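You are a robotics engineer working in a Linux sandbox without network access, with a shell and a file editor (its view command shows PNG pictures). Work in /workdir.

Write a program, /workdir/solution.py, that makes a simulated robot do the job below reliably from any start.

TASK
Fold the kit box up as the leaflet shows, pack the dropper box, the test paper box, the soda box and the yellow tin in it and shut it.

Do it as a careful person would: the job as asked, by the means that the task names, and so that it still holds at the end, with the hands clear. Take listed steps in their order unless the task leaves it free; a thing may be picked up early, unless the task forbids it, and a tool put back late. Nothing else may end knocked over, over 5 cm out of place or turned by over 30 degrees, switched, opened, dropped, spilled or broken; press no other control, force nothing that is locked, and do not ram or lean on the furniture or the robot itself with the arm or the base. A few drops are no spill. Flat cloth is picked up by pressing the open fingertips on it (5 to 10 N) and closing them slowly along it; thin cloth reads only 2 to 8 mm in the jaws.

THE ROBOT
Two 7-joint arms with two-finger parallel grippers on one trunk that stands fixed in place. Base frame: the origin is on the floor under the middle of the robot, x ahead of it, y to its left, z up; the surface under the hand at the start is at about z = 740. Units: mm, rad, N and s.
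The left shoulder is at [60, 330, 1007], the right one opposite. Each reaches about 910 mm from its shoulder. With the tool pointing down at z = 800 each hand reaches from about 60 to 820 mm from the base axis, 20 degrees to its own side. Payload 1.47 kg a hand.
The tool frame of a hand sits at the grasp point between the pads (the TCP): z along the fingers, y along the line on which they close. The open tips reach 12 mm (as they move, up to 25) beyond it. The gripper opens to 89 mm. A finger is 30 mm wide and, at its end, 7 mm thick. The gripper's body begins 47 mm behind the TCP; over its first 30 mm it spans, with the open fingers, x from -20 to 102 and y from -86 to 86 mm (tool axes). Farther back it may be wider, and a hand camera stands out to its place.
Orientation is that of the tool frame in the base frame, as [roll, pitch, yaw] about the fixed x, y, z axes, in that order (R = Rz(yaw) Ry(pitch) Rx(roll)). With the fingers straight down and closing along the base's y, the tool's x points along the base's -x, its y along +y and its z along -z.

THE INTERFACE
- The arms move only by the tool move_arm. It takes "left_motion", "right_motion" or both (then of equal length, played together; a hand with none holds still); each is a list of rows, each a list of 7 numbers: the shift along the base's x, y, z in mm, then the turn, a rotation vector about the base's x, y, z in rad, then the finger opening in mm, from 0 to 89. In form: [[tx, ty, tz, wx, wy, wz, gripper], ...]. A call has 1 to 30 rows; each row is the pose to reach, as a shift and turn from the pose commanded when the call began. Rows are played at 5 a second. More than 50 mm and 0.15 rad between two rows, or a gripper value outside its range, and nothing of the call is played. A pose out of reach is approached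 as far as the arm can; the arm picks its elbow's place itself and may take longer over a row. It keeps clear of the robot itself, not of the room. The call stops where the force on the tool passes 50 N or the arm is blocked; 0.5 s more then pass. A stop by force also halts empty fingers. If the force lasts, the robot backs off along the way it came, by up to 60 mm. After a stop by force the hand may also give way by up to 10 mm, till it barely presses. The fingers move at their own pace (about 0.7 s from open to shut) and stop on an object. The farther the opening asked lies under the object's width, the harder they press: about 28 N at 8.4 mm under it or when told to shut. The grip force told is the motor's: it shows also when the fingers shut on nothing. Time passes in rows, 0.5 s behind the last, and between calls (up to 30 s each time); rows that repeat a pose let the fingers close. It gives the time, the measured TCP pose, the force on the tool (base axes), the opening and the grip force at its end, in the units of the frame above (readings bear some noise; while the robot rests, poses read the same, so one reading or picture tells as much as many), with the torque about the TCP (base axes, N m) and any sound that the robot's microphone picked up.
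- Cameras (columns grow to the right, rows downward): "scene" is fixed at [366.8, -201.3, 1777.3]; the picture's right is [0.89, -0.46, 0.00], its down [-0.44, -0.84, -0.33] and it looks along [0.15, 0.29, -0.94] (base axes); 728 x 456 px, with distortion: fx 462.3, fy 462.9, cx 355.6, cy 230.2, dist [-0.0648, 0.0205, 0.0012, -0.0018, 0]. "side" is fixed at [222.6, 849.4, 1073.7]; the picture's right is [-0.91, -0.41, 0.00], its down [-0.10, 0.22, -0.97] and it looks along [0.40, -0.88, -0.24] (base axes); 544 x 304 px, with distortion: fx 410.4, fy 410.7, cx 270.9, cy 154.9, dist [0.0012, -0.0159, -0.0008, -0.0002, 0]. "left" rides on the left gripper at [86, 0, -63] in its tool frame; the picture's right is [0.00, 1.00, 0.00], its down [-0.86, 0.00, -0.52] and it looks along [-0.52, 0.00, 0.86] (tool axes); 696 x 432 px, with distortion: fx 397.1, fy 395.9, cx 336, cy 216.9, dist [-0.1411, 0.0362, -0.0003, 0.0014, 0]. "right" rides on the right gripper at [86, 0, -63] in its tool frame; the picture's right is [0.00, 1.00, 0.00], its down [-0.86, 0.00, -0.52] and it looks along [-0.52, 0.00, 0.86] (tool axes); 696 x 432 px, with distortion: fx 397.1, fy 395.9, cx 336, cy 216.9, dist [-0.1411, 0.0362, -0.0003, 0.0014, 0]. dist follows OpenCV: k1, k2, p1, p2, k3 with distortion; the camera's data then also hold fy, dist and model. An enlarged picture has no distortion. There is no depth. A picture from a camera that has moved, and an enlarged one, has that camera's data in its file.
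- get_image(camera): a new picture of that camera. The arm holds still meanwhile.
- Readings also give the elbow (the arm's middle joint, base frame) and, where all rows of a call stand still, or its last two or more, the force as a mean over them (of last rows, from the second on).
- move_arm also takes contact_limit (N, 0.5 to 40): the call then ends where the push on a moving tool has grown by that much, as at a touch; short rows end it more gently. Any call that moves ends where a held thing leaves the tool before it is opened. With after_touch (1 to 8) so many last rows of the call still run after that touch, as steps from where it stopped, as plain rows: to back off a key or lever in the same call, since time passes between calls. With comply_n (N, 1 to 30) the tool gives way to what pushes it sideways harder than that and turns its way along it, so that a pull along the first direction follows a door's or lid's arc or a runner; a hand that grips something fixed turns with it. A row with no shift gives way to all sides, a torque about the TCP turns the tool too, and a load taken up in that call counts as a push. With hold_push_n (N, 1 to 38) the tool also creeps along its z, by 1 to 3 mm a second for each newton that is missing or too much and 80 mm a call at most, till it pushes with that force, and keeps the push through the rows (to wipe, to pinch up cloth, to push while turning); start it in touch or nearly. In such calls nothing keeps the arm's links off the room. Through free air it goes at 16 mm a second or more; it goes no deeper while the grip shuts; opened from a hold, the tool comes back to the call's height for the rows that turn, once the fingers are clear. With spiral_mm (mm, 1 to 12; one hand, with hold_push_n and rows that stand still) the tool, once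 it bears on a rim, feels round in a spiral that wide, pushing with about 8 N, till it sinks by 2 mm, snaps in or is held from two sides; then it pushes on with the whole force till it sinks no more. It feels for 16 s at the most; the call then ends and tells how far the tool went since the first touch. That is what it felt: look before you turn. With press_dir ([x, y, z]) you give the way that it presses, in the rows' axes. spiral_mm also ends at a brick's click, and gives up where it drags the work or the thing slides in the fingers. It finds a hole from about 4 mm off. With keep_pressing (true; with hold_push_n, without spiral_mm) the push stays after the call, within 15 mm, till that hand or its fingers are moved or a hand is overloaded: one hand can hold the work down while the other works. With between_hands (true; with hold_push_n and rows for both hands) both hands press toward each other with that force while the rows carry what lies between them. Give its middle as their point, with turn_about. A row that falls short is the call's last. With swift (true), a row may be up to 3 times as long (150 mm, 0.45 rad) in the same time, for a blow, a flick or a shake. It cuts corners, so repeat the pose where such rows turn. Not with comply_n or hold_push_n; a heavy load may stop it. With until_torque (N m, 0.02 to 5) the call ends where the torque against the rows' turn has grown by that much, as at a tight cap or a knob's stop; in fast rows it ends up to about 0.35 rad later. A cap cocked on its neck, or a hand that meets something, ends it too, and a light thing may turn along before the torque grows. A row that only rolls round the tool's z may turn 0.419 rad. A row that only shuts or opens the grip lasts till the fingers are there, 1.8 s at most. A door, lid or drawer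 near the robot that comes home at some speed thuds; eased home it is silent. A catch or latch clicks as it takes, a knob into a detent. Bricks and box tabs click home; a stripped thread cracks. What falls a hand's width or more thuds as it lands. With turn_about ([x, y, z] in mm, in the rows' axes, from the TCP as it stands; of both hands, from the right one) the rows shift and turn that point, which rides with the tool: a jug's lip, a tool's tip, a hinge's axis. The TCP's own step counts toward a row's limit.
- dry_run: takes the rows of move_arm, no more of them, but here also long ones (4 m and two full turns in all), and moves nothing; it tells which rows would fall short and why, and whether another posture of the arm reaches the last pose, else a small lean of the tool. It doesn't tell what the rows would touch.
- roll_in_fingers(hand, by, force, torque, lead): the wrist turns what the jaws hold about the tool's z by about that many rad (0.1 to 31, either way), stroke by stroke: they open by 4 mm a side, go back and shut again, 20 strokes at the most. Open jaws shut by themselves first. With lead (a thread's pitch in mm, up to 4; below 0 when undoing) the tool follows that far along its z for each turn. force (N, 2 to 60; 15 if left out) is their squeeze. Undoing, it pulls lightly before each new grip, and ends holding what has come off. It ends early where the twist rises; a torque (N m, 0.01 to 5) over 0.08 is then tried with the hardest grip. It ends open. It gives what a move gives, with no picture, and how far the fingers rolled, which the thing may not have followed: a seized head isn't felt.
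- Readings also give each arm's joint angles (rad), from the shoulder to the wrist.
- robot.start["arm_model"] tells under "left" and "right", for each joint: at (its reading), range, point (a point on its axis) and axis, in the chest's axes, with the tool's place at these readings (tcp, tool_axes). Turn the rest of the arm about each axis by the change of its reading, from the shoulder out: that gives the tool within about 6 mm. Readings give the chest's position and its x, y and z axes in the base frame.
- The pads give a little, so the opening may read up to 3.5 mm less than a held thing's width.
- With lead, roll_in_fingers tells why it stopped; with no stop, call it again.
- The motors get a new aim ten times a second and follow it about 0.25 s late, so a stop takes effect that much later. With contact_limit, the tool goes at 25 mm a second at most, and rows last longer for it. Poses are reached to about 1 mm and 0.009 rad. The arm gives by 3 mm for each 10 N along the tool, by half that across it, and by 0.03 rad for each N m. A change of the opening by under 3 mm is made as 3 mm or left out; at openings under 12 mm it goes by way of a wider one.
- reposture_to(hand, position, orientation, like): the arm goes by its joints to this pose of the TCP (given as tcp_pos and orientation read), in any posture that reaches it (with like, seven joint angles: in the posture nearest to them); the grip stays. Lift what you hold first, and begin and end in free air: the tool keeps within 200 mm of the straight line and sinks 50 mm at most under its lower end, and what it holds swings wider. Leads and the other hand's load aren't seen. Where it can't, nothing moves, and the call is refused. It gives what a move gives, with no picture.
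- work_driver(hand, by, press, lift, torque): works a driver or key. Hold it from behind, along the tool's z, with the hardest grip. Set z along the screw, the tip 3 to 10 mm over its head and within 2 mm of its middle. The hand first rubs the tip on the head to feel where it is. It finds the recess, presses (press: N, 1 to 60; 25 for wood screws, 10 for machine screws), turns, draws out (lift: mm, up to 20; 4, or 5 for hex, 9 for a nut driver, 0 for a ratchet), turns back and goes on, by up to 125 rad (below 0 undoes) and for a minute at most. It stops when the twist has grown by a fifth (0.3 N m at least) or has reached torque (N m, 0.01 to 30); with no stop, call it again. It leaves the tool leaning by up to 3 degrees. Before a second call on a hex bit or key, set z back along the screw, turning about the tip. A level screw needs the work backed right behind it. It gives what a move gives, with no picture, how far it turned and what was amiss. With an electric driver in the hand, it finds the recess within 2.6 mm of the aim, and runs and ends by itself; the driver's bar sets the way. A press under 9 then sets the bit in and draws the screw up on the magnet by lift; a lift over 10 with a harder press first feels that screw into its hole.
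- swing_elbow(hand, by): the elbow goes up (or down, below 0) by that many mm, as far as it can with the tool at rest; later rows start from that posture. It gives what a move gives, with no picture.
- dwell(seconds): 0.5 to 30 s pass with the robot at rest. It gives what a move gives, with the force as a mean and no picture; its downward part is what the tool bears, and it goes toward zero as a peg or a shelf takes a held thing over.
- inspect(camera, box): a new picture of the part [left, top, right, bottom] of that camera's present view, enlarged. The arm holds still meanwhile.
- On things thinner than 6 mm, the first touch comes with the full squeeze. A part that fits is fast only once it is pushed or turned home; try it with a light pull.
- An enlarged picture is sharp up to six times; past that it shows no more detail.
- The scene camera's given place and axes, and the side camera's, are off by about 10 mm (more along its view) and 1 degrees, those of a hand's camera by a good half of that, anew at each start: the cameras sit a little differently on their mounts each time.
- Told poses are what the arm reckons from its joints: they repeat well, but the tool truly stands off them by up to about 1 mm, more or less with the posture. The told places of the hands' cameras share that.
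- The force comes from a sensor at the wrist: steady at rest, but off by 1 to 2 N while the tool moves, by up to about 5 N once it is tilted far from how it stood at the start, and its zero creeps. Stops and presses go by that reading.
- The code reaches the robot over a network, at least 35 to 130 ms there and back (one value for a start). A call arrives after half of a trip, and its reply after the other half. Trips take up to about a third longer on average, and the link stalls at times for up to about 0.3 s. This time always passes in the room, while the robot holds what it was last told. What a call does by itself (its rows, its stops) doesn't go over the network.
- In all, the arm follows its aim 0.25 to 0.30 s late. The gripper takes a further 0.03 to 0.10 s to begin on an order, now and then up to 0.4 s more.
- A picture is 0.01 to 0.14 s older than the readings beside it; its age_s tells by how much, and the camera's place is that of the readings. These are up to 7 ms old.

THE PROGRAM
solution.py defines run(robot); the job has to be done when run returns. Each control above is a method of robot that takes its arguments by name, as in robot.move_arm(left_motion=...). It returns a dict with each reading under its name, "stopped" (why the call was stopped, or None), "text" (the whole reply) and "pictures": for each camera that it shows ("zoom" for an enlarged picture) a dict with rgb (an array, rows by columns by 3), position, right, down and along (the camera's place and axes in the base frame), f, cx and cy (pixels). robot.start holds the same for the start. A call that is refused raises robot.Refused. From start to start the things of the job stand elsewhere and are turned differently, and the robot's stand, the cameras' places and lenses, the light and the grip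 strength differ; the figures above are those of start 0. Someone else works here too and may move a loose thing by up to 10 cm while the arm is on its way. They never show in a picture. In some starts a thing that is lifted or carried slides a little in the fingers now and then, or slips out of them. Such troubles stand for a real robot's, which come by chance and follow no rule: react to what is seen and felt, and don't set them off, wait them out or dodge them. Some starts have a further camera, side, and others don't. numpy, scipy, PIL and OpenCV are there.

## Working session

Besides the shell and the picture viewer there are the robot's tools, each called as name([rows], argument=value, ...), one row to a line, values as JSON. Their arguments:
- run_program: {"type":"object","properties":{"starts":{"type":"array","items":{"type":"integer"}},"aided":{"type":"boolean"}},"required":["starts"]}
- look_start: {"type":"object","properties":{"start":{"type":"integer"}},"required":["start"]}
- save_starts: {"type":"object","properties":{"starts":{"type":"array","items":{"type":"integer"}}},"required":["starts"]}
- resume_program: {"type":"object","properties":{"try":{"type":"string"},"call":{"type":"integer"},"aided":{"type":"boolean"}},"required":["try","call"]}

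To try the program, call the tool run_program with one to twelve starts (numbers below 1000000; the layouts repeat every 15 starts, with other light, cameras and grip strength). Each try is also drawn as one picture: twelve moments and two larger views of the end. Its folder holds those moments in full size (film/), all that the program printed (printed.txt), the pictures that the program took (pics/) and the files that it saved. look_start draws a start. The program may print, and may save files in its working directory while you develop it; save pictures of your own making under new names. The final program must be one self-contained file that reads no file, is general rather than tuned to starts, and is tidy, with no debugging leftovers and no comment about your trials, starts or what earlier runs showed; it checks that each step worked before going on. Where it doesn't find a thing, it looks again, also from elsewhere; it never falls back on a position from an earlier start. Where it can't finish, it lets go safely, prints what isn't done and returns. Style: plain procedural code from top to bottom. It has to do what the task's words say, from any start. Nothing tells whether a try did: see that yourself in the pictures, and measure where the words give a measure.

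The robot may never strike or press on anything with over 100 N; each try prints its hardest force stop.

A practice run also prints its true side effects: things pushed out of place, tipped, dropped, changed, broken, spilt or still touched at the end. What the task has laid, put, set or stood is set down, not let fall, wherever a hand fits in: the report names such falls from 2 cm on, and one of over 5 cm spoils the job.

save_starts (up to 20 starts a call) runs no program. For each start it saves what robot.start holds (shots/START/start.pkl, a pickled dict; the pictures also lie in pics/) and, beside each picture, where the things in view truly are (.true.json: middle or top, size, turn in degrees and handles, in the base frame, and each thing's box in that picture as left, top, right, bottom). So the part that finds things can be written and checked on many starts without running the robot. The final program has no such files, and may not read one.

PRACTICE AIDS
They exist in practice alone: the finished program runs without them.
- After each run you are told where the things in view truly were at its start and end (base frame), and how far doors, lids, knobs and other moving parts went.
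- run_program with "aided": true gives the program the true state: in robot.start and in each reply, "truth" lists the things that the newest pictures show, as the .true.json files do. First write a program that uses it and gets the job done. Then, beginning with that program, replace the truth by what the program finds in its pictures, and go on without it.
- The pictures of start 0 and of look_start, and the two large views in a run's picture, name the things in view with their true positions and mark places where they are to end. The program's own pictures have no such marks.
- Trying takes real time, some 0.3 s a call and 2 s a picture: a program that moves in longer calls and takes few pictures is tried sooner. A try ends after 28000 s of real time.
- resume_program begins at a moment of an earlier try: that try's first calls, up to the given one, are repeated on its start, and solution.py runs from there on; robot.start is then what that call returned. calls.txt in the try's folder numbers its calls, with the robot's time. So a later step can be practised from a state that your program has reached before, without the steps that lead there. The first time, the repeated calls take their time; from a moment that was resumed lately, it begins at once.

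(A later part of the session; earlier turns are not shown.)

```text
start 25: the program ran to its end; ended at 1439 s after 672 calls; force stops 0; side effects: none; picture: runs/050_start25/film.png
truly, at the start (base frame, mm): kit box middle [631.0, 80.0, 741.0], turned 176.0 degrees; dropper box middle [567.0, -316.0, 750.0], turned 64.0 degrees; kit box inside top [630.0, 79.0, 743.0], turned 176.0 degrees; test paper box middle [649.0, 391.0, 749.0], turned -147.0 degrees; soda box middle [752.0, -283.0, 750.0], turned -51.0 degrees; yellow tin middle [791.0, 293.0, 749.0], turned -157.0 degrees; kit box right lid wing middle [519.0, -131.0, 741.0], turned to 0.0 degrees (shut 90.0, open 0.0); kit box right back ear middle [517.0, -22.0, 741.0], turned to 0.0 degrees (shut 90.0, open 0.0); kit box lid middle [614.0, -135.0, 741.0], turned to 0.0 degrees (shut 90.0, open 0.0); kit box lid flap middle [607.0, -236.0, 741.0], turned to 0.0 degrees (shut 90.0, open 0.0); kit box back wall middle [622.0, -30.0, 741.0], turned to -0.0 degrees (shut 90.0, open 0.0); kit box right side middle [525.0, 88.0, 741.0], turned to -0.0 degrees (shut 90.0, open 0.0); kit box left lid wing middle [710.0, -145.0, 741.0], turned to 0.0 degrees (shut 90.0, open 0.0); kit box right front ear middle [534.0, 200.0, 741.0], turned to -0.0 degrees (shut 90.0, open 0.0); kit box left back ear middle [728.0, -37.0, 741.0], turned to 0.0 degrees (shut 90.0, open 0.0); kit box front wall middle [639.0, 191.0, 741.0], turned to -0.0 degrees (shut 90.0, open 0.0)
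truly, at the end (base frame, mm): kit box middle [599.0, 75.0, 741.0], turned -179.0 degrees; kit box inside top [599.0, 73.0, 743.0], turned -179.0 degrees; clothes peg middle [595.0, 506.0, 745.0], turned -70.0 degrees; silica gel tin middle [595.0, -561.0, 746.0], turned -90.0 degrees; peg pot middle [710.0, 491.0, 760.0], turned -90.0 degrees; small crucible middle [610.0, -641.0, 754.0], turned -90.0 degrees; crucible shelf middle [710.0, -561.0, 754.0], turned -20.0 degrees; kit box wall top middle [597.0, 158.0, 789.0], turned to 91.0 degrees (shut 90.0, open 0.0); kit box front wall middle [597.0, 162.0, 766.0], turned to 89.4 degrees (shut 90.0, open 0.0); kit box inner wall middle [597.0, 155.0, 766.0], turned to 88.2 degrees (shut 90.0, open 0.0); kit box lid flap middle [598.0, 150.0, 766.0], turned to 85.9 degrees (shut 90.0, open 0.0); small crucible middle [610.0, -711.0, 754.0], turned -90.0 degrees; kit box lid middle [599.0, 68.0, 788.0], turned to 93.8 degrees (shut 90.0, open 0.0); kit box right side middle [517.0, 73.0, 766.0], turned to 89.4 degrees (shut 90.0, open 0.0); kit box right lid wing middle [521.0, 69.0, 769.0], turned to 87.8 degrees (shut 90.0, open 0.0); desiccator bowl middle [760.0, -701.0, 770.0], turned -90.0 degrees
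truly, parts that move: kit box right lid wing turns from 90 (shut) to 0 (open) degrees: 0 at the start, 0 to 147.3 on the way, 87.8 at the end; kit box right back ear turns from 90 (shut) to 0 (open) degrees: 0 at the start, -5.2 to 153.5 on the way, 89.4 at the end; kit box lid turns from 90 (shut) to 0 (open) degrees: 0 at the start, -0.7 to 93.8 on the way, 93.8 at the end; kit box lid flap turns from 90 (shut) to 0 (open) degrees: 0 at the start, -35.9 to 101.6 on the way, 85.9 at the end; kit box back wall turns from 90 (shut) to 0 (open) degrees: -0 at the start, -0.1 to 90.5 on the way, 87.4 at the end; kit box right side turns from 90 (shut) to 0 (open) degrees: -0 at the start, -1.7 to 137 on the way, 89.4 at the end; kit box left lid wing turns from 90 (shut) to 0 (open) degrees: 0 at the start, -0.7 to 147.9 on the way, 88 at the end; kit box right front ear turns from 90 (shut) to 0 (open) degrees: -0 at the start, -5.2 to 148.1 on the way, 89.6 at the end
   #235 stopped: stopped in row 4 (left hand): the held thing left the tool; the commanded pose is now the  l[  0.2 -71.5  40.1] F[ 0.4 -0.9  3.3] r[-0.3 33.6  9.2] F[-0.5 -0.1 26.4]
   #297 stopped: stopped in row 5 (left hand): the held thing left the tool; the commanded pose is now the  l[  2.5 -79.6  18.7] F[ 0.9 -1.4 -1.3] r[ 0.9 35.4  9.1] F[-0.9  0.5 26.4]
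   #304 stopped: stopped in row 5 (left hand): the held thing left the tool; the commanded pose is now the  l[  0.  -82.6  17.3] F[-1.6 -0.7 -0.4] r[ 0.9 35.5  9.1] F[-0.9  0.3 26.3]
   #570 stopped: stopped in row 12 (right hand): the held thing left the tool; the commanded pose is now th l[ -49.1 -348.4  250.3] F[ 0.5 -0.6  0. ] r[83.7 11.1 71.4] F[ 0.3  0.2 -0.5]
packing: stopped in row 12 (right hand): the held thing left the tool; the commanded pose is now the measured one
   #590 stopped: stopped in row 3 (left hand): the held thing left the tool; the commanded pose is now the  l[147.   40.   72.5] F[ 0.2 -0.8  0. ] r[-72.  490.4 250.1] F[ 0.7 -0.3 -0.7]
packing: stopped in row 3 (left hand): the held thing left the tool; the commanded pose is now the measured one
The kit box is folded, packed and shut.

start 26: the program ran to its end; ended at 1255 s after 596 calls; force stops 0; side effects: none; picture: runs/050_start26/film.png
truly, at the start (base frame, mm): kit box middle [658.0, 4.0, 741.0], turned 168.0 degrees; dropper box middle [502.0, -376.0, 750.0], turned -86.0 degrees; kit box inside top [657.0, 3.0, 743.0], turned 168.0 degrees; test paper box middle [544.0, 243.0, 749.0], turned 103.0 degrees; soda box middle [774.0, -345.0, 750.0], turned 92.0 degrees; yellow tin middle [759.0, 277.0, 749.0], turned -109.0 degrees; kit box right front ear middle [578.0, 136.0, 741.0], turned to -0.0 degrees (shut 90.0, open 0.0); kit box right side middle [554.0, 26.0, 741.0], turned to 0.0 degrees (shut 90.0, open 0.0); kit box right lid wing middle [518.0, -191.0, 741.0], turned to 0.0 degrees (shut 90.0, open 0.0); kit box right back ear middle [532.0, -82.0, 741.0], turned to 0.0 degrees (shut 90.0, open 0.0); kit box front wall middle [681.0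, 113.0, 741.0], turned to -0.0 degrees (shut 90.0, open 0.0); kit box wall top middle [686.0, 139.0, 741.0], turned to -0.0 degrees (shut 90.0, open 0.0); kit box inner wall middle [692.0, 166.0, 741.0], turned to 0.0 degrees (shut 90.0, open 0.0); kit box lid middle [613.0, -207.0, 741.0], turned to 0.0 degrees (shut 90.0, open 0.0); kit box lid flap middle [592.0, -306.0, 741.0], turned to 0.0 degrees (shut 90.0, open 0.0); kit box back wall middle [635.0, -104.0, 741.0], turned to -0.0 degrees (shut 90.0, open 0.0)
truly, at the end (base frame, mm): kit box middle [558.0, 74.0, 741.0], turned -179.0 degrees; kit box inside top [558.0, 72.0, 743.0], turned -179.0 degrees; clothes peg middle [545.0, 506.0, 745.0], turned -70.0 degrees; peg pot middle [660.0, 491.0, 760.0], turned -90.0 degrees; silica gel tin middle [545.0, -561.0, 746.0], turned -90.0 degrees; crucible shelf middle [660.0, -561.0, 754.0], turned -20.0 degrees; small crucible middle [560.0, -641.0, 754.0], turned -90.0 degrees; kit box wall top middle [557.0, 157.0, 789.0], turned to 92.3 degrees (shut 90.0, open 0.0); kit box front wall middle [557.0, 161.0, 766.0], turned to 89.4 degrees (shut 90.0, open 0.0); kit box inner wall middle [557.0, 154.0, 766.0], turned to 86.9 degrees (shut 90.0, open 0.0); kit box lid flap middle [557.0, 149.0, 766.0], turned to 85.6 degrees (shut 90.0, open 0.0); small crucible middle [560.0, -711.0, 754.0], turned -90.0 degrees; desiccator lid middle [810.0, -571.0, 765.0], turned -90.0 degrees; desiccator bowl middle [710.0, -701.0, 770.0], turned -90.0 degrees; kit box lid middle [558.0, 67.0, 787.0], turned to 94.1 degrees (shut 90.0, open 0.0); kit box right side middle [476.0, 73.0, 766.0], turned to 89.5 degrees (shut 90.0, open 0.0)
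truly, parts that move: kit box right front ear turns from 90 (shut) to 0 (open) degrees: -0 at the start, -9.1 to 147.8 on the way, 89.6 at the end; kit box right side turns from 90 (shut) to 0 (open) degrees: 0 at the start, -0.1 to 138.9 on the way, 89.5 at the end; kit box right lid wing turns from 90 (shut) to 0 (open) degrees: 0 at the start, -2.5 to 147 on the way, 87.8 at the end; kit box right back ear turns from 90 (shut) to 0 (open) degrees: 0 at the start, -9.1 to 158.1 on the way, 89.4 at the end; kit box front wall turns from 90 (shut) to 0 (open) degrees: -0 at the start, -0.1 to 89.9 on the way, 89.4 at the end; kit box wall top turns from 90 (shut) to 0 (open) degrees: -0 at the start, -0 to 98 on the way, 92.3 at the end; kit box inner wall turns from 90 (shut) to 0 (open) degrees: 0 at the start, 0 to 109 on the way, 86.9 at the end; kit box lid turns from 90 (shut) to 0 (open) degrees: 0 at the start, -0.7 to 94.1 on the way, 94.1 at the end
   #257 stopped: stopped in row 5 (left hand): the held thing left the tool; the commanded pose is now the  l[  0.8 -77.1  16.9] F[ 1.8 -0.5  0.7] r[ 0.1 35.3  9.3] F[-2.2 -0.5 26.1]
   #418 MISREAD [ 0.1 -1.9 -0.6] back wa=20/36 lid=18/-99
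   #428 MISREAD [ 0.1 -1.9 -0. ] back wa=20/36 lid=18/-99
The kit box is folded, packed and shut.

start 29: the program ran to its end; ended at 1289 s after 595 calls; force stops 0; side effects: none; picture: runs/050_start29/film.png
truly, at the start (base frame, mm): kit box middle [604.0, -87.0, 741.0], turned -157.0 degrees; dropper box middle [485.0, -305.0, 750.0], turned -64.0 degrees; kit box inside top [605.0, -89.0, 743.0], turned -157.0 degrees; test paper box middle [683.0, 257.0, 749.0], turned -74.0 degrees; soda box middle [525.0, -402.0, 750.0], turned -53.0 degrees; yellow tin middle [736.0, 138.0, 749.0], turned -19.0 degrees; kit box right back ear middle [550.0, -230.0, 741.0], turned to 0.0 degrees (shut 90.0, open 0.0); kit box right side middle [507.0, -129.0, 741.0], turned to 0.0 degrees (shut 90.0, open 0.0); clothes peg middle [495.0, 456.0, 745.0], turned -70.0 degrees; kit box right lid wing middle [602.0, -327.0, 741.0], turned to 0.0 degrees (shut 90.0, open 0.0); kit box right front ear middle [463.0, -25.0, 741.0], turned to -0.0 degrees (shut 90.0, open 0.0); kit box back wall middle [647.0, -189.0, 741.0], turned to -0.0 degrees (shut 90.0, open 0.0); peg pot middle [610.0, 441.0, 760.0], turned -90.0 degrees; kit box lid middle [689.0, -286.0, 741.0], turned to 0.0 degrees (shut 90.0, open 0.0); kit box front wall middle [561.0, 15.0, 741.0], turned to -0.0 degrees (shut 90.0, open 0.0); kit box wall top middle [550.0, 40.0, 741.0], turned to -0.0 degrees (shut 90.0, open 0.0)
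truly, at the end (base frame, mm): kit box middle [507.0, 81.0, 741.0], turned -179.0 degrees; kit box inside top [507.0, 79.0, 743.0], turned -179.0 degrees; peg pot middle [610.0, 441.0, 760.0], turned -90.0 degrees; clothes peg middle [495.0, 456.0, 745.0], turned -70.0 degrees; silica gel tin middle [495.0, -611.0, 746.0], turned -90.0 degrees; crucible shelf middle [610.0, -611.0, 754.0], turned -20.0 degrees; kit box wall top middle [506.0, 165.0, 790.0], turned to 84.5 degrees (shut 90.0, open 0.0); kit box front wall middle [506.0, 168.0, 766.0], turned to 89.4 degrees (shut 90.0, open 0.0); kit box inner wall middle [506.0, 161.0, 766.0], turned to 94.6 degrees (shut 90.0, open 0.0); kit box lid flap middle [506.0, 156.0, 765.0], turned to 85.5 degrees (shut 90.0, open 0.0); desiccator lid middle [760.0, -621.0, 765.0], turned -90.0 degrees; kit box lid middle [507.0, 74.0, 787.0], turned to 94.2 degrees (shut 90.0, open 0.0); kit box left side middle [589.0, 82.0, 766.0], turned to 89.5 degrees (shut 90.0, open 0.0); kit box left lid wing middle [585.0, 78.0, 768.0], turned to 88.3 degrees (shut 90.0, open 0.0); kit box right side middle [426.0, 80.0, 766.0], turned to 89.5 degrees (shut 90.0, open 0.0); kit box right lid wing middle [430.0, 75.0, 768.0], turned to 87.8 degrees (shut 90.0, open 0.0)
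truly, parts that move: kit box right back ear turns from 90 (shut) to 0 (open) degrees: 0 at the start, -8.5 to 151.3 on the way, 89.6 at the end; kit box right side turns from 90 (shut) to 0 (open) degrees: 0 at the start, 0 to 138.6 on the way, 89.5 at the end; kit box right lid wing turns from 90 (shut) to 0 (open) degrees: 0 at the start, -0.8 to 147.1 on the way, 87.8 at the end; kit box right front ear turns from 90 (shut) to 0 (open) degrees: -0 at the start, -8.5 to 148.1 on the way, 89.6 at the end; kit box back wall turns from 90 (shut) to 0 (open) degrees: -0 at the start, -0.1 to 90.5 on the way, 87.5 at the end; kit box lid turns from 90 (shut) to 0 (open) degrees: 0 at the start, -0.8 to 94.2 on the way, 94.2 at the end; kit box front wall turns from 90 (shut) to 0 (open) degrees: -0 at the start, -0.1 to 89.8 on the way, 89.4 at the end; kit box wall top turns from 90 (shut) to 0 (open) degrees: -0 at the start, -0 to 96 on the way, 84.5 at the end
The kit box is folded, packed and shut.

start 42: the program ran to its end; ended at 1318 s after 617 calls; force stops 0; side effects: none; picture: runs/050_start42/film.png
truly, at the start (base frame, mm): kit box middle [600.0, 23.0, 741.0], turned 19.0 degrees; dropper box middle [656.0, -242.0, 750.0], turned 168.0 degrees; kit box inside top [600.0, 24.0, 743.0], turned 19.0 degrees; test paper box middle [609.0, 367.0, 749.0], turned -87.0 degrees; soda box middle [738.0, -269.0, 750.0], turned -97.0 degrees; yellow tin middle [766.0, 243.0, 749.0], turned -81.0 degrees; kit box left lid wing middle [439.0, 200.0, 741.0], turned to 0.0 degrees (shut 90.0, open 0.0); kit box lid middle [531.0, 227.0, 741.0], turned to -0.0 degrees (shut 90.0, open 0.0); kit box lid flap middle [499.0, 323.0, 741.0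], turned to 0.0 degrees (shut 90.0, open 0.0); kit box right lid wing middle [620.0, 261.0, 741.0], turned to 0.0 degrees (shut 90.0, open 0.0); small crucible middle [560.0, -641.0, 754.0], turned -90.0 degrees; small crucible middle [560.0, -711.0, 754.0], turned -90.0 degrees; kit box back wall middle [565.0, 128.0, 741.0], turned to -0.0 degrees (shut 90.0, open 0.0); kit box left back ear middle [465.0, 93.0, 741.0], turned to 0.0 degrees (shut 90.0, open 0.0); silica gel tin middle [545.0, -561.0, 746.0], turned -90.0 degrees; kit box right back ear middle [665.0, 161.0, 741.0], turned to 0.0 degrees (shut 90.0, open 0.0)
truly, at the end (base frame, mm): kit box middle [554.0, -75.0, 741.0], turned 0.0 degrees; dropper box middle [530.0, -39.0, 753.0], turned 180.0 degrees; kit box inside top [554.0, -74.0, 743.0], turned 0.0 degrees; test paper box middle [522.0, -97.0, 752.0], turned -1.0 degrees; soda box middle [589.0, -97.0, 753.0], turned 180.0 degrees; yellow tin middle [599.0, -36.0, 752.0], turned -82.0 degrees; clothes peg middle [545.0, 506.0, 745.0], turned -70.0 degrees; peg pot middle [660.0, 491.0, 760.0], turned -90.0 degrees; silica gel tin middle [545.0, -561.0, 746.0], turned -90.0 degrees; crucible shelf middle [660.0, -561.0, 754.0], turned -20.0 degrees; kit box wall top middle [554.0, -159.0, 789.0], turned to 90.9 degrees (shut 90.0, open 0.0); kit box front wall middle [554.0, -162.0, 766.0], turned to 89.4 degrees (shut 90.0, open 0.0); kit box inner wall middle [554.0, -155.0, 766.0], turned to 88.2 degrees (shut 90.0, open 0.0); kit box right front ear middle [606.0, -159.0, 766.0], turned to 89.6 degrees (shut 90.0, open 0.0); kit box lid flap middle [554.0, -151.0, 765.0], turned to 85.5 degrees (shut 90.0, open 0.0); desiccator lid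 middle [810.0, -571.0, 765.0], turned -90.0 degrees
truly, parts that move: kit box left lid wing turns from 90 (shut) to 0 (open) degrees: 0 at the start, 0 to 147.5 on the way, 87.9 at the end; kit box lid turns from 90 (shut) to 0 (open) degrees: -0 at the start, -0.8 to 94.2 on the way, 94.2 at the end; kit box lid flap turns from 90 (shut) to 0 (open) degrees: 0 at the start, -38.2 to 102.2 on the way, 85.5 at the end; kit box right lid wing turns from 90 (shut) to 0 (open) degrees: 0 at the start, 0 to 147.7 on the way, 87.8 at the end; kit box back wall turns from 90 (shut) to 0 (open) degrees: -0 at the start, -0.1 to 90.5 on the way, 87.5 at the end; kit box left back ear turns from 90 (shut) to 0 (open) degrees: 0 at the start, -7.5 to 154.6 on the way, 89.4 at the end; kit box right back ear turns from 90 (shut) to 0 (open) degrees: 0 at the start, -3.6 to 151.3 on the way, 89.4 at the end; kit box left front ear turns from 90 (shut) to 0 (open) degrees: -0 at the start, -7.5 to 147.5 on the way, 89.6 at the end
   #254 stopped: stopped in row 4 (right hand): the held thing left the tool; the commanded pose is now the l[-1.6 34.   9. ] F[-0.6 -1.  27.2] r[ -0.1 -71.7  40.7] F[ 0.3 -0.8  3.6]
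packing: the dropper box is not in the jaws
The kit box is folded, packed and shut.

start 52: the program ran to its end; ended at 1334 s after 634 calls; force stops 0; side effects: none; picture: runs/050_start52/film.png
truly, at the start (base frame, mm): kit box middle [517.0, 14.0, 741.0], turned 151.0 degrees; dropper box middle [414.0, -420.0, 750.0], turned -123.0 degrees; kit box inside top [516.0, 12.0, 743.0], turned 151.0 degrees; test paper box middle [445.0, 376.0, 749.0], turned 136.0 degrees; soda box middle [505.0, -324.0, 750.0], turned -35.0 degrees; yellow tin middle [542.0, 292.0, 749.0], turned -56.0 degrees; kit box right front ear middle [478.0, 163.0, 741.0], turned to -0.0 degrees (shut 90.0, open 0.0); kit box left lid wing middle [496.0, -225.0, 741.0], turned to 0.0 degrees (shut 90.0, open 0.0); kit box right side middle [424.0, 64.0, 741.0], turned to 0.0 degrees (shut 90.0, open 0.0); kit box front wall middle [570.0, 111.0, 741.0], turned to -0.0 degrees (shut 90.0, open 0.0); kit box wall top middle [583.0, 135.0, 741.0], turned to -0.0 degrees (shut 90.0, open 0.0); kit box inner wall middle [596.0, 159.0, 741.0], turned to 0.0 degrees (shut 90.0, open 0.0); kit box left back ear middle [557.0, -134.0, 741.0], turned to 0.0 degrees (shut 90.0, open 0.0); kit box lid middle [414.0, -176.0, 741.0], turned to -0.0 degrees (shut 90.0, open 0.0); kit box lid flap middle [365.0, -265.0, 741.0], turned to 0.0 degrees (shut 90.0, open 0.0); kit box right back ear middle [372.0, -33.0, 741.0], turned to 0.0 degrees (shut 90.0, open 0.0)
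truly, at the end (base frame, mm): kit box middle [456.0, 50.0, 741.0], turned -179.0 degrees; kit box inside top [456.0, 49.0, 743.0], turned -179.0 degrees; peg pot middle [560.0, 491.0, 760.0], turned -90.0 degrees; clothes peg middle [445.0, 506.0, 745.0], turned -70.0 degrees; crucible shelf middle [560.0, -561.0, 754.0], turned -20.0 degrees; silica gel tin middle [445.0, -561.0, 746.0], turned -90.0 degrees; desiccator lid middle [710.0, -571.0, 765.0], turned -90.0 degrees; small crucible middle [460.0, -641.0, 754.0], turned -90.0 degrees; kit box wall top middle [454.0, 134.0, 790.0], turned to 87.1 degrees (shut 90.0, open 0.0); desiccator bowl middle [610.0, -701.0, 770.0], turned -90.0 degrees; kit box front wall middle [454.0, 137.0, 766.0], turned to 89.4 degrees (shut 90.0, open 0.0); kit box inner wall middle [454.0, 130.0, 766.0], turned to 92.0 degrees (shut 90.0, open 0.0); kit box lid flap middle [454.0, 125.0, 765.0], turned to 85.4 degrees (shut 90.0, open 0.0); small crucible middle [460.0, -711.0, 754.0], turned -90.0 degrees; lid stopper middle [730.0, -711.0, 754.0], turned 90.0 degrees; kit box left side middle [537.0, 52.0, 766.0], turned to 89.5 degrees (shut 90.0, open 0.0)
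truly, parts that move: kit box right front ear turns from 90 (shut) to 0 (open) degrees: -0 at the start, -11 to 145.2 on the way, 89.6 at the end; kit box left lid wing turns from 90 (shut) to 0 (open) degrees: 0 at the start, 0 to 147.2 on the way, 87.8 at the end; kit box right side turns from 90 (shut) to 0 (open) degrees: 0 at the start, 0 to 139.8 on the way, 89.5 at the end; kit box front wall turns from 90 (shut) to 0 (open) degrees: -0 at the start, -0.1 to 89.9 on the way, 89.4 at the end; kit box wall top turns from 90 (shut) to 0 (open) degrees: -0 at the start, -0 to 97.4 on the way, 87.1 at the end; kit box inner wall turns from 90 (shut) to 0 (open) degrees: 0 at the start, 0 to 109.2 on the way, 92 at the end; kit box left back ear turns from 90 (shut) to 0 (open) degrees: 0 at the start, -4.5 to 153.1 on the way, 89.6 at the end; kit box lid turns from 90 (shut) to 0 (open) degrees: -0 at the start, -0.8 to 94.3 on the way, 94.3 at the end
   #510 stopped: stopped in row 3 (left hand): the held thing left the tool; the commanded pose is now the  l[  90.8 -243.1   72.2] F[-0.7  0.4  0.2] r[ 73.4 469.1 249.6] F[ 0.5  0.4 -0.6]
packing: stopped in row 3 (left hand): the held thing left the tool; the commanded pose is now the measured one
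The kit box is folded, packed and shut.

start 38: the program ran to its end; ended at 1402 s after 668 calls; force stops 0; side effects: none; picture: runs/050_start38/film.png
truly, at the start (base frame, mm): kit box middle [624.0, 86.0, 741.0], turned 173.0 degrees; dropper box middle [537.0, -294.0, 750.0], turned 165.0 degrees; kit box inside top [624.0, 85.0, 743.0], turned 173.0 degrees; test paper box middle [466.0, 352.0, 749.0], turned -124.0 degrees; soda box middle [634.0, -310.0, 750.0], turned 110.0 degrees; yellow tin middle [726.0, 359.0, 749.0], turned 151.0 degrees; kit box lid flap middle [584.0, -228.0, 741.0], turned to 0.0 degrees (shut 90.0, open 0.0); kit box lid middle [597.0, -128.0, 741.0], turned to 0.0 degrees (shut 90.0, open 0.0); kit box right lid wing middle [502.0, -119.0, 741.0], turned to 0.0 degrees (shut 90.0, open 0.0); kit box left lid wing middle [691.0, -143.0, 741.0], turned to 0.0 degrees (shut 90.0, open 0.0); kit box back wall middle [610.0, -23.0, 741.0], turned to -0.0 degrees (shut 90.0, open 0.0); kit box right back ear middle [506.0, -9.0, 741.0], turned to 0.0 degrees (shut 90.0, open 0.0); kit box left back ear middle [715.0, -36.0, 741.0], turned to 0.0 degrees (shut 90.0, open 0.0); kit box right front ear middle [534.0, 211.0, 741.0], turned to -0.0 degrees (shut 90.0, open 0.0); kit box right side middle [520.0, 100.0, 741.0], turned to 0.0 degrees (shut 90.0, open 0.0); kit box front wall middle [639.0, 196.0, 741.0], turned to -0.0 degrees (shut 90.0, open 0.0)
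truly, at the end (base frame, mm): kit box middle [499.0, 70.0, 741.0], turned -178.0 degrees; kit box inside top [499.0, 69.0, 743.0], turned -178.0 degrees; silica gel tin middle [495.0, -511.0, 746.0], turned -90.0 degrees; crucible shelf middle [610.0, -511.0, 754.0], turned -20.0 degrees; peg pot middle [610.0, 541.0, 760.0], turned -90.0 degrees; clothes peg middle [495.0, 556.0, 745.0], turned -70.0 degrees; small crucible middle [510.0, -591.0, 754.0], turned -90.0 degrees; kit box wall top middle [496.0, 154.0, 790.0], turned to 81.4 degrees (shut 90.0, open 0.0); small crucible middle [510.0, -661.0, 754.0], turned -90.0 degrees; desiccator lid middle [760.0, -521.0, 765.0], turned -90.0 degrees; desiccator bowl middle [660.0, -651.0, 770.0], turned -90.0 degrees; kit box front wall middle [496.0, 157.0, 766.0], turned to 89.5 degrees (shut 90.0, open 0.0); kit box inner wall middle [496.0, 150.0, 767.0], turned to 97.6 degrees (shut 90.0, open 0.0); kit box lid flap middle [496.0, 146.0, 766.0], turned to 85.8 degrees (shut 90.0, open 0.0); kit box lid middle [500.0, 63.0, 787.0], turned to 93.9 degrees (shut 90.0, open 0.0); lid stopper middle [780.0, -661.0, 754.0], turned 90.0 degrees
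truly, parts that move: kit box lid flap turns from 90 (shut) to 0 (open) degrees: 0 at the start, -36.4 to 101.8 on the way, 85.8 at the end; kit box lid turns from 90 (shut) to 0 (open) degrees: 0 at the start, -1.1 to 93.9 on the way, 93.9 at the end; kit box right lid wing turns from 90 (shut) to 0 (open) degrees: 0 at the start, -0.4 to 147.4 on the way, 88 at the end; kit box left lid wing turns from 90 (shut) to 0 (open) degrees: 0 at the start, -1.9 to 147.2 on the way, 87.8 at the end; kit box back wall turns from 90 (shut) to 0 (open) degrees: -0 at the start, -0.1 to 90.5 on the way, 87.5 at the end; kit box right back ear turns from 90 (shut) to 0 (open) degrees: 0 at the start, -8.3 to 154.1 on the way, 89.7 at the end; kit box left back ear turns from 90 (shut) to 0 (open) degrees: 0 at the start, -3.8 to 150.9 on the way, 89.7 at the end; kit box right front ear turns from 90 (shut) to 0 (open) degrees: -0 at the start, -8.3 to 146.9 on the way, 89.6 at the end
   #261 stopped: stopped in row 4 (left hand): the held thing left the tool; the commanded pose is now the  l[  0.7 -71.7  38.7] F[ 0.6 -0.1  3.3] r[ 0.4 35.3  9.2] F[ 1.  -0.5 26.9]
   #390 MISREAD [ 1.6 -4.1 -0.8] back wa=36/36 lid=0/-99
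   #499 stopped: stopped in row 8 (left hand): the held thing left the tool; the commanded pose is now the  l[105.  -64.4  72. ] F[ 0.1  0.5 -0.4] r[ 18.1 490.3 249.6] F[ 0.1 -0.1  0.3]
packing: stopped in row 8 (left hand): the held thing left the tool; the commanded pose is now the measured one
packing: the yellow tin is not in the jaws
   #559 stopped: stopped in row 11 (left hand): the held thing left the tool; the commanded pose is now the l[ -30.3 -107.8   71.7] F[-0.4  0.5 -0.8] r[ 18.1 490.1 249.6] F[0.2 0.1 0.4]
packing: stopped in row 11 (left hand): the held thing left the tool; the commanded pose is now the measured one
The kit box is folded, packed and shut.
```

```bash
cd /workdir; mkdir -p dev/bak050; cp dev/*.py dev/bak050/; ls dev; wc -l dev/{core,see,blank,model,items,plan,pick,sight,fold,shut}.py; cat dev/fold.py
```

```text
bak040
bak042
bak043
bak044
bak045
bak046
bak050
blank.py
build.py
core.py
dbg.py
dbg2.py
e1.py
e2.py
e3.py
e4.py
e5.py
ed.py
final046.py
fold.py
fold_028.py
geo.py
gm.py
items.py
kin.py
km.py
km2.py
km3.py
km4.py
km5.py
km6.py
lay.py
lib0.py
lint.py
lk.py
mock.py
model.py
mont.py
mounts.pkl
off.py
ov.py
ov2.py
pick.py
plan.py
rect.py
res.py
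res2.py
s1.py
see.py
shut.py
sight.py
smoke.py
t1.py
t10.py
t11.py
t12.py
t2.py
t3.py
t4.py
t5.py
t6.py
t7.py
t8.py
t9.py
tb.py
tc.py
tf.py
tfb.py
th.py
tm.py
top.py
v1.py
v2.py
v3.py
v4.py
v5.py
v6.py
v7.py
x1.py
x2.py
x3.py
  193 dev/core.py
   98 dev/see.py
  132 dev/blank.py
  107 dev/model.py
   68 dev/items.py
  143 dev/plan.py
  274 dev/pick.py
   50 dev/sight.py
  364 dev/fold.py
  218 dev/shut.py
 1647 total


# Folding

# Where a hand holds the box down: the hand, v, the height there, heading, lean, push.
HOLDS = {'floor rear': ('L', 35, 3, 90, 0.5, 27), 'floor front': ('F', -35, 3, -90, -0.5, 27),
         'lid': ('F', 175, 3, -90, -0.5, 27), 'floor': ('F', -12, 0, 0, -0.3, 24), 'front wall': ('F', -77, 49, 0, -0.7, 22)}
GAP = 52


def feel_down(hand, depth, limit=2.5):
    return move({hand: [shifted(hand, A(0, 0, -depth))]}, step=1.5, contact_limit=limit)


def press(paths, push, **options):
    move(paths, hold_push_n=push, keep_pressing=True, press_dir=DOWN, **options)


def release(height=HIGH):
    """Ends the hold the way the arm has given, so that the card isn't drawn along."""
    if S['holding']:
        role, *_, push = HOLDS[S['holding']]
        hand, S['holding'] = S[role], None
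        given = (measured(hand) - S['aim'][hand])[:2]
        move({hand: [shifted(hand, A(*given, 0.75 * push + up)) for up in (0, min(height, 20))]}, step=7, rest=2)
        rebase(hand)
        rise(hand, height)


def hold(spot):
    """Holds the box down. The arm gives outward as it presses, so it is drawn in by as much."""
    if S['holding'] == spot:
        return
    release()
    role, v, z, heading, lean, push = HOLDS[spot]
    hand = S[role]
    check([from_end('L', 270) if role == 'F' else from_end('F', -150)])
    move({hand: [at(0, v, height, heading, (0, lean)) for height in (130, z + 15)]}, rest=1)
    if not feel_down(hand, 16) or abs(tip(hand)[2] - z - 6) > 5:
        raise Trouble('the %s is not where it should be' % spot)
    S['holding'] = spot
    inward = 0.16 * push * unit(shoulder(hand) - S['aim'][hand][:2])
    for share in (0.5, 1):
        press({hand: [shifted(hand, A(*inward, 0))]}, share * push, step=1.5, rest=2)
    D.log('hold ' + spot, hand)


def brace(d, amount=4, share=1):
    """Shifts the holding hand until it pulls the card along d with so many newtons. Over a third of its push, the card slides."""
    role, *_, push = HOLDS[S['holding']]
    shift = way(*(force(S[role])[:2] + amount * d) / 1.3)
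    press({S[role]: [shifted(S[role], shift)]}, share * push, step=2.5, rest=3)
    D.log('braced', S[role])


def steer(spot):
    """Slides the held box back where a spot of it has crept from its place. Tells whether it had to."""
    lack = frame(S['pose'])[:2] @ (in_base(spot, S['goal']) - in_base(spot, S['pose']))
    if -5 < lack[0] < 8 and abs(lack[1]) < 20:
        return False
    brace(unit(lack), 6 + 1.3 * min(np.linalg.norm(lack), 50), 0.6)
    S['pose'] = S['pose'] + way(*unit(lack) * min(np.linalg.norm(lack), 50))
    brace(np.zeros(2))
    return True


def drag(goal):
    """Slides the flat blank under the fingertips of both hands. It lags behind them, so they go farther."""
    pose, spots, paths = S['pose'], {}, {}
    for role, heading, choices in (('F', -60, (-165, -110, -50)), ('L', 60, (315, 270, 220, 170))):
        choices = [A(u, v, 0) for v in choices for u in (0, 40)]
        spot = next((p for p in choices if read(S['from rim'], in_base(p, pose)) > 30), choices[-1])
        spots[S[role]] = spot
        paths[S[role]] = [at(*spot[:2], z, heading, (0, heading / 300)) for z in (150, 16)]
    move(paths, rest=1)
    for hand in spots:
        if not feel_down(hand, 18):
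            raise Trouble('the blank is not felt')
    press({hand: [S['aim'][hand]] for hand in spots}, 7, rest=3)
    for hand, spot in spots.items():
        shift = 1.2 * (in_base(spot, goal) - in_base(spot, pose))
        paths[hand] = [shifted(hand, shift + 4 * unit(shift) - (2, 0, 0))]
        paths[hand][0][3] += goal[2] - pose[2]
    press(paths, 7, step=8, rest=2)
    move({hand: [shifted(hand, A(0, 0, 60))] for hand in spots}, step=15, rest=2)
    for hand in spots:
        rebase(hand)


def arrange():
    """Sets aside what lies in the blank's way, slides the blank to its goal and holds it there."""
    release()
    take_stock()
    goal = A(*S['goal'][:2], S['pose'][2] + signed(S['goal'][2] - S['pose'][2]))
    D.say('arrange', S['pose'], goal)
    if make_room(goal):
        if (abs(goal - S['pose']) > (6, 8, 2)).any():
            return drag(goal)
        hold('floor rear')
        check([from_end('F', -150)])
        return (abs(goal - S['pose']) < (15, 15, 4)).all()


def finger(hinge, d, s, z, heading):
    """The open hand, tilted outward, with the pad's edge of its outer finger s out from a hinge."""
    c, n = cs(11 if d[0] < 0 else 6)
    return at(*(hinge + d * (s - GAP / 2 * c)), z + GAP / 2 * n, heading, d * n / c, GAP)


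def finger_place(hand, hinge, d):
    return A((tip(hand)[:2] - hinge) @ d, tip(hand)[2]) + GAP / 2 * cs(-11 if d[0] < 0 else -6)


def lift_edge(hand, hinge, d, length, heading, push):
    """Pushes the pad against a flat panel's edge and takes it up. Gives the hinge as felt, and the finger's lowest level."""
    pose = lambda s, z: finger(hinge, d, s, z, heading)
    move({hand: [pose(length + 6, HIGH), pose(length + 6, 7)]}, rest=2)
    feel_down(hand, 10, 2)
    low = finger_place(hand, hinge, d)[1]
    if low > 2.6:
        raise Trouble('the finger lands on something beside the card')
    sink = 0.7 + 2.2 * max(d[0], 0)
    move({hand: [pose(length + 6, low - 0.7), pose(length + 1, low - 0.7), pose(length - 6, low - sink)]}, step=3, rest=1)
    for arc, slope in (((0, 0, 0), 0), ((8, 20, 32), 12), ((40, 48), 36)):
        path = [pose(length * c - 6, low + length * s - sink + 0.7 * (s > 0)) for c, s in cs(arc).T]
        move({hand: path}, rest=1, hold_push_n=push, keep_pressing=True, press_dir=(-way(*d * cs(slope)[0], cs(slope)[1])).tolist())
        if slope == 0:
            felt = finger_place(hand, hinge, d)[0] - length
        D.lift(arc[-1], low, finger_place(hand, hinge, d), force(hand))
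    move({hand: [shifted(hand, way(*-d * 0.33, 0.12) * length)]}, step=3, rest=2)
    D.log('further', hand)
    move({hand: [shifted(hand, way(*d * 55))]}, step=12, rest=1)
    rebase(hand)
    D.show('lifted')
    return hinge + d * np.clip(felt, -3, 3), low


def fold_over(hand, hinge, d, length, heading, start, end, push):
    """Gets a finger behind a panel, raising it first if it lies flat, and folds it to an angle. Gives the hinge."""
    def behind(a, out=0, up=0):
        c, s = cs(a)
        if a < 90:
            return finger(hinge, d, length * c + 1.5 * s - np.interp(a, (40, 80), (4, 0)) + out, max(length * s - 12, low + 0.5) + up, heading)
        return finger(hinge, d, (length - 10) * c + 1.5 * s, 1.5 + (length - 10) * s - 1.5 * c, heading)
    low, first = 2.5, max(start - 25, 14)
    if start < 12:
        hinge, low = lift_edge(hand, hinge, d, length, heading, push)
    move({hand: [behind(first, 14, 27 if start < 12 else 80), behind(first, 14, 6), behind(first, 14)]}, step=15, rest=1)
    move({hand: [behind(a) for a in np.linspace(first, end, 14)]}, step=6, rest=1)
    rebase(hand)
    move({hand: [behind(end)]}, step=3, rest=2)
    D.log('over', hand)
    return hinge


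def fold_panel(name, end, seconds, enough):
    """Folds a side or the flap up from the table, so far that it springs back to the angle that is wanted."""
    _, hinge, d, outline = PANELS[name]
    length = ((outline - hinge[:2]) @ d[:2]).max()
    role, spot, post, v, heading = ('L', 'lid', 290, hinge[1], 0) if name == 'flap' else ('F', 'floor rear', -150, -35, -90)
    hand, hinge, d = S[role], A(hinge[0], v), d[:2]
    hold(spot)
    check([from_end(role, post)], name)
    if S['angle'][name] >= enough:
        return True
    if d[0] and steer(A(*hinge, 0)):
        check([from_end(role, post)])
    brace(d, 4 if d[0] < 0 else 6)
    hinge = fold_over(hand, hinge, d, length, heading, S['angle'][name], end, 8 if d[0] < 0 else 13)
    wait(seconds)
    path = (-4, length - 10), (10, length - 10), (28, length + 12), (28, HIGH)
    move({hand: [finger(hinge, d, s, z, heading) for s, z in path if s > length * cs(end)[0]]}, step=14, rest=1)
    rebase(hand)
    S['angle'][name] = 0.55 * end


def fold_ear(name):
    """Folds an ear in. A back ear goes further: if it overhung the back wall's crease, it could wedge that wall."""
    role, spot, end, far = ('F', 'floor rear', -1, 152) if name[0] == 'front ear' else ('L', 'floor front', 1, 160)
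    hand = S[role]

    def pose(a, z=10, out=0):
        c, s = cs(a)
        u, v = 81.5 - 32 * s + 1.5 * c + np.clip(30 * c, -7, 7) + out, 98 + 32 * c + 1.5 * s
        return at(name[1] * u, end * v, z, 90 * end, (0, 0.2 * end))
    hold(spot)
    check([from_end(role, 150 * end)], name)
    if S['angle'][name] >= 70:
        return True
    move({hand: [pose(0, HIGH, 36), pose(0, 22, 36), pose(0, 10, 28)]})
    move({hand: [pose(a) for a in np.linspace(0, far, 12)]}, step=8, rest=2)
    wait(6)
    move({hand: [pose(a) for a in np.linspace(far, 60, 5)] + [pose(60, HIGH)]}, step=20)
    S['angle'][name] = 85


def raise_front():
    """Stands the inner wall up, pinches it and draws the front wall up by it."""
    hand, hinge, d = S['F'], A(0, -138.3), A(0, -1)
    hold('floor rear')
    check([from_end('F', -170), from_above(-95, 270)], 'front wall', 'wall top')
    if S['angle']['front wall'] >= 25:
        return True
    brace(d, 2)
    hinge = fold_over(hand, hinge, d, 48.2, 0, 2 * S['angle']['wall top'], 90, 8)
    pose = lambda v, z, opening: at(0, hinge[1] + v, z, 0, opening=opening)
    move({hand: [pose(20, 30, 44), pose(10, 22, 24), pose(0, 20, 6), pose(0, 20, 0)]}, step=4, rest=2)
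    D.log('pinch', hand)
    if pinched(hand):
        arc = [pose(51.7 * (1 - c), 20 + 47 * s, 0) for c, s in cs(np.linspace(0, 88, 9)).T]
        move({hand: arc + arc[-1:] * 4 + arc[:4:-1]}, step=6, rest=1)
        S['angle'].update({'front wall': 41, 'wall top': 18})
        release()
    move({hand: [shifted(hand, 0, 70)]}, rest=2)
    move({hand: [shifted(hand, A(0, 0, 60))]}, rest=2)
    rebase(hand)


def lock_front():
    """Rolls the inner wall over the ears, pinches it to the front wall and presses its tabs into the slots."""
    hand = S['F']

    def inner(v, z, opening=52, tilt=10):
        c, s = cs(tilt)
        return at(0, v - opening / 2 * c, z - opening / 2 * s, 0, (0, -s / c), opening)
    check([from_end('F', -170), from_above(-95, 270)], 'front wall', 'wall top')
    if S['angle']['front wall'] >= 80:
        if S['clicks'] < 2:
            hold('front wall')
            wait(2)
            release()
        S['angle'].update(LOCKED)
        S['locked'] = S['clicks'] >= 2
        return S['locked']
    hold('floor rear')
    S['clicks'] = 0
    if S['angle']['wall top'] < 30:
        move({hand: [inner(-170, 130), inner(-165, 64)]})
        move({hand: [inner(*p) for p in ((-125, 68), (-95, 80, 64), (-72, 77, 76), (-61, 64, 76), (-56, 52, 76))]}, step=7, rest=1)
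        D.show('rolled')
        move({hand: [inner(-55, 50, opening) for opening in np.linspace(70, 34, 10)]}, rest=2)
    else:
        move({hand: [inner(-110, 150, 60, 42), inner(-105, 72, 60, 42)]})
        move({hand: [inner(*p) for p in ((-75, 80, 60, 42), (-48, 82, 60, 42), (-53, 62, 42, 28), (-55, 50, 34))]}, step=5, turn=4, rest=2)
    D.show('backed')
    move({hand: [inner(-55, 38, 34, 6), inner(-54, 26, 35, 0), inner(-57, 16, 36, -10)]}, step=4, turn=3, rest=1)
    D.log('down', hand); D.show('down')
    for p in ((-64.5, 12, 28.5, -10), (-71, 15.5, 20, -5), (-76, 18, 13, 0), (-82.5, 19, 0, 4)):
        move({hand: [inner(*p)]}, step=2, rest=2)
        D.log('closing', hand); D.show('closing')
    for _ in range(4):
        if width(hand) < 12.5:
            break
        move({hand: [at(0, -82, 15, 0, (0, 0.17), width(hand) + 4)] * 3 + [at(0, -82, 15, 0, (0, 0.17))]}, turn=4, rest=3)
        move({hand: [at(0, -82, 18, 0, (0, -0.1))]}, turn=3, rest=3)
        D.log('wiggle', hand); D.show('wiggle')
    move({hand: [at(0, -83, 12, 0)]}, step=2, rest=2)
    D.log('seat', hand)
    move({hand: [at(0, -83, z, 0, opening=60) for z in (22, 22, 22, 22, 75)] + [at(0, -77, z, 0, (0, -0.7)) for z in (80, 64)]}, rest=1)
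    feel_down(hand, 34, 15)
    D.log('top', hand)
    rebase(hand)
    S['angle'].update(LOCKED)


def pinch(hand, path, what, **pace):
    move({hand: path}, rest=4, **pace)
    D.log(what, hand); D.show('pinched'); D.snap('pinch%d' % D.n, measured(hand)[:3], 240)
    if not pinched(hand):
        raise Trouble('the %s is not in the jaws' % what)


def pinched(hand):
    return 1.5 < width(hand) < 6


def on_flap(a, f, opening, out=0, aside=0):
    """The pose that pinches the flap, with the lid slanting by a and the flap folded by f."""
    along = cs(a + f)
    v, z = A(86.5, 1.5) + 211 * cs(a) + (20 + out) * along + aside * cs(a + f - 90)
    return at(0, v, z, 0, (-0.15 * (a > 70), along[0] / along[1]), opening)


def look_at_lid(*names):
    pictures = [from_end('L', 270), from_above(150, 380, 'L')]
    check(pictures, 'back wall', 'lid')
    for name in ('flap', *names):
        check(pictures, name)


def raise_back():
    """Turns the flap up a little as a handle and lifts the lid by it until the back wall stands, straightening it on the way."""
    hand = S['L']
    pose = lambda a, *rest: on_flap(a, np.interp(a, (0, 50, 96), (55, 5, 0)), *rest)
    if slant() > 10:
        look_at_lid()
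        if S['angle']['back wall'] >= 26:
            return True
    if slant() <= 10 and not fold_panel('flap', 66, 0.5, 28):
        return False
    hold('floor')
    start = max(slant(), 0)
    gap = min(30 + 2 * start, 64)
    move({hand: [pose(start, gap, 90, 9), pose(start, gap, 30, 9)]}, step=25, rest=1)
    pinch(hand, [pose(start, *p) for p in ((gap, 8, 9), (gap - 4, 0, 7), (14, 0, 3), (6, 0, 1), (0, 0, 0))], 'flap', step=3)
    S['angle'].update({'back wall': 40, 'flap': 16})
    move({hand: [pose(a, 0, 1.5) for a in np.linspace(start + 3, 96, 16)]}, step=20, rest=5)
    D.log('up', hand, S['F']); D.show('up'); D.snap('up%d' % D.n, in_base(A(0, 40, 160), S['pose']), 420)
    wait(6)
    move({hand: [pose(a, 0, 1.5) for a in np.linspace(96, slant(), 10)]}, step=20, rest=1)
    move({hand: [pose(slant(), 30, out) for out in (2, 2, 2, 80)]}, step=15, rest=1)


def on_wing(s, a, f, tilt, opening, out=0, steep=0):
    """The pose that pinches a wing's upper corner, with the lid slanting by a and the wing folded by f.
    The hand is tilted off the wing's crease, and may slant more steeply than the lid."""
    wing = lambda a: A((0, *cs(a)), (s * cs(f)[0], *cs(a + 90) * cs(f)[1]))
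    axis, camera_side = A(cs(tilt), s * cs(tilt + 90)) @ wing(max(a, steep))
    lean = axis[:2] / axis[2]
    x = camera_side @ lean_turn(lean)
    place = A(77 * s, 86.5, 1.5) + A(182, 34) @ wing(a) + (out - 12) * axis
    return at(*place, np.degrees(np.arctan2(x[1], x[0])), lean, opening)


def fold_wing(s):
    """Lifts the lid by a wing and rolls the wing so far past square that it springs back to about square.
    The grip is changed half way: the first one is in easy reach, the second keeps the hand off the lid."""
    hand = S['L']
    path = lambda first, last, count=10: [on_wing(s, *p) for p in np.linspace(first, last, count)]
    look_at_lid(('wing', s))
    a, f, tilt = slant(), S['angle']['wing', s], 8 * (s < 0)
    if f >= 83:
        return True
    hold('floor')
    steep = np.interp(f, (0, 88), (70, 45))
    move({hand: path((a, f, tilt, 56, 110, steep), (a, f, tilt, 56, 40, steep), 2)}, step=30, rest=1)
    pinch(hand, path((a, f, tilt, 56, 0, steep), (steep, f, tilt, 12, 0, steep), 6) + [on_wing(s, steep, f, tilt, 0)], 'wing', step=10)
    move({hand: path((steep, f, tilt, 0), (45, 88, tilt, 0))}, turn=6, rest=1)
    D.log('half', hand); D.show('half')
    pinch(hand, path((45, 88, tilt, 8), (45, 88, 35, 8), 5) + [on_wing(s, 45, 88, 35, 0)], 'wing', turn=6)
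    S['angle'].update({('wing', s): 88, 'flap': 0})
    move({hand: path((45, 88, 35, 0), (65, 150, 35, 0))}, turn=5, rest=3)
    D.log('rolled', hand, S['F']); D.show('rolled'); D.snap('rolled%d' % D.n, measured(hand)[:3], 240)
    wait(20)
    D.show('waited')
    move({hand: path((65, 150, 35, 0), (a, 88, 35, 0))}, turn=6, rest=1)
    move({hand: [on_wing(s, a, 88, 35, 40, out) for out in (0, 0, 0, 0, 90)]}, step=15, rest=1)


def fold_flap():
    """Pinches the flap and folds it in, but leaves it springy enough to hold the lid shut."""
    hand = S['L']
    look_at_lid()
    a, f = slant(), max(S['angle']['flap'], 15)
    if f >= 48:
        return True
    hold('floor')
    pinch(hand, [on_flap(a, f, 60, 80), on_flap(a, f, 60), on_flap(a, f, 0)], 'flap', step=20)
    S['angle']['flap'] = 58
    move({hand: [on_flap(*p, 0) for p in np.linspace((a, f), (a - 8, 102), 10)]}, turn=5, rest=3)
    D.log('folded', hand, S['F']); D.show('folded'); D.snap('folded%d' % D.n, measured(hand)[:3], 240)
    wait(6)
    move({hand: [on_flap(*p, 0) for p in np.linspace((a - 8, 102), (a, 58), 6)]}, turn=6, rest=1)
    move({hand: [on_flap(a, 58, 50, out) for out in (0, 0, 0, 0, 70)]}, step=15, rest=1)
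```

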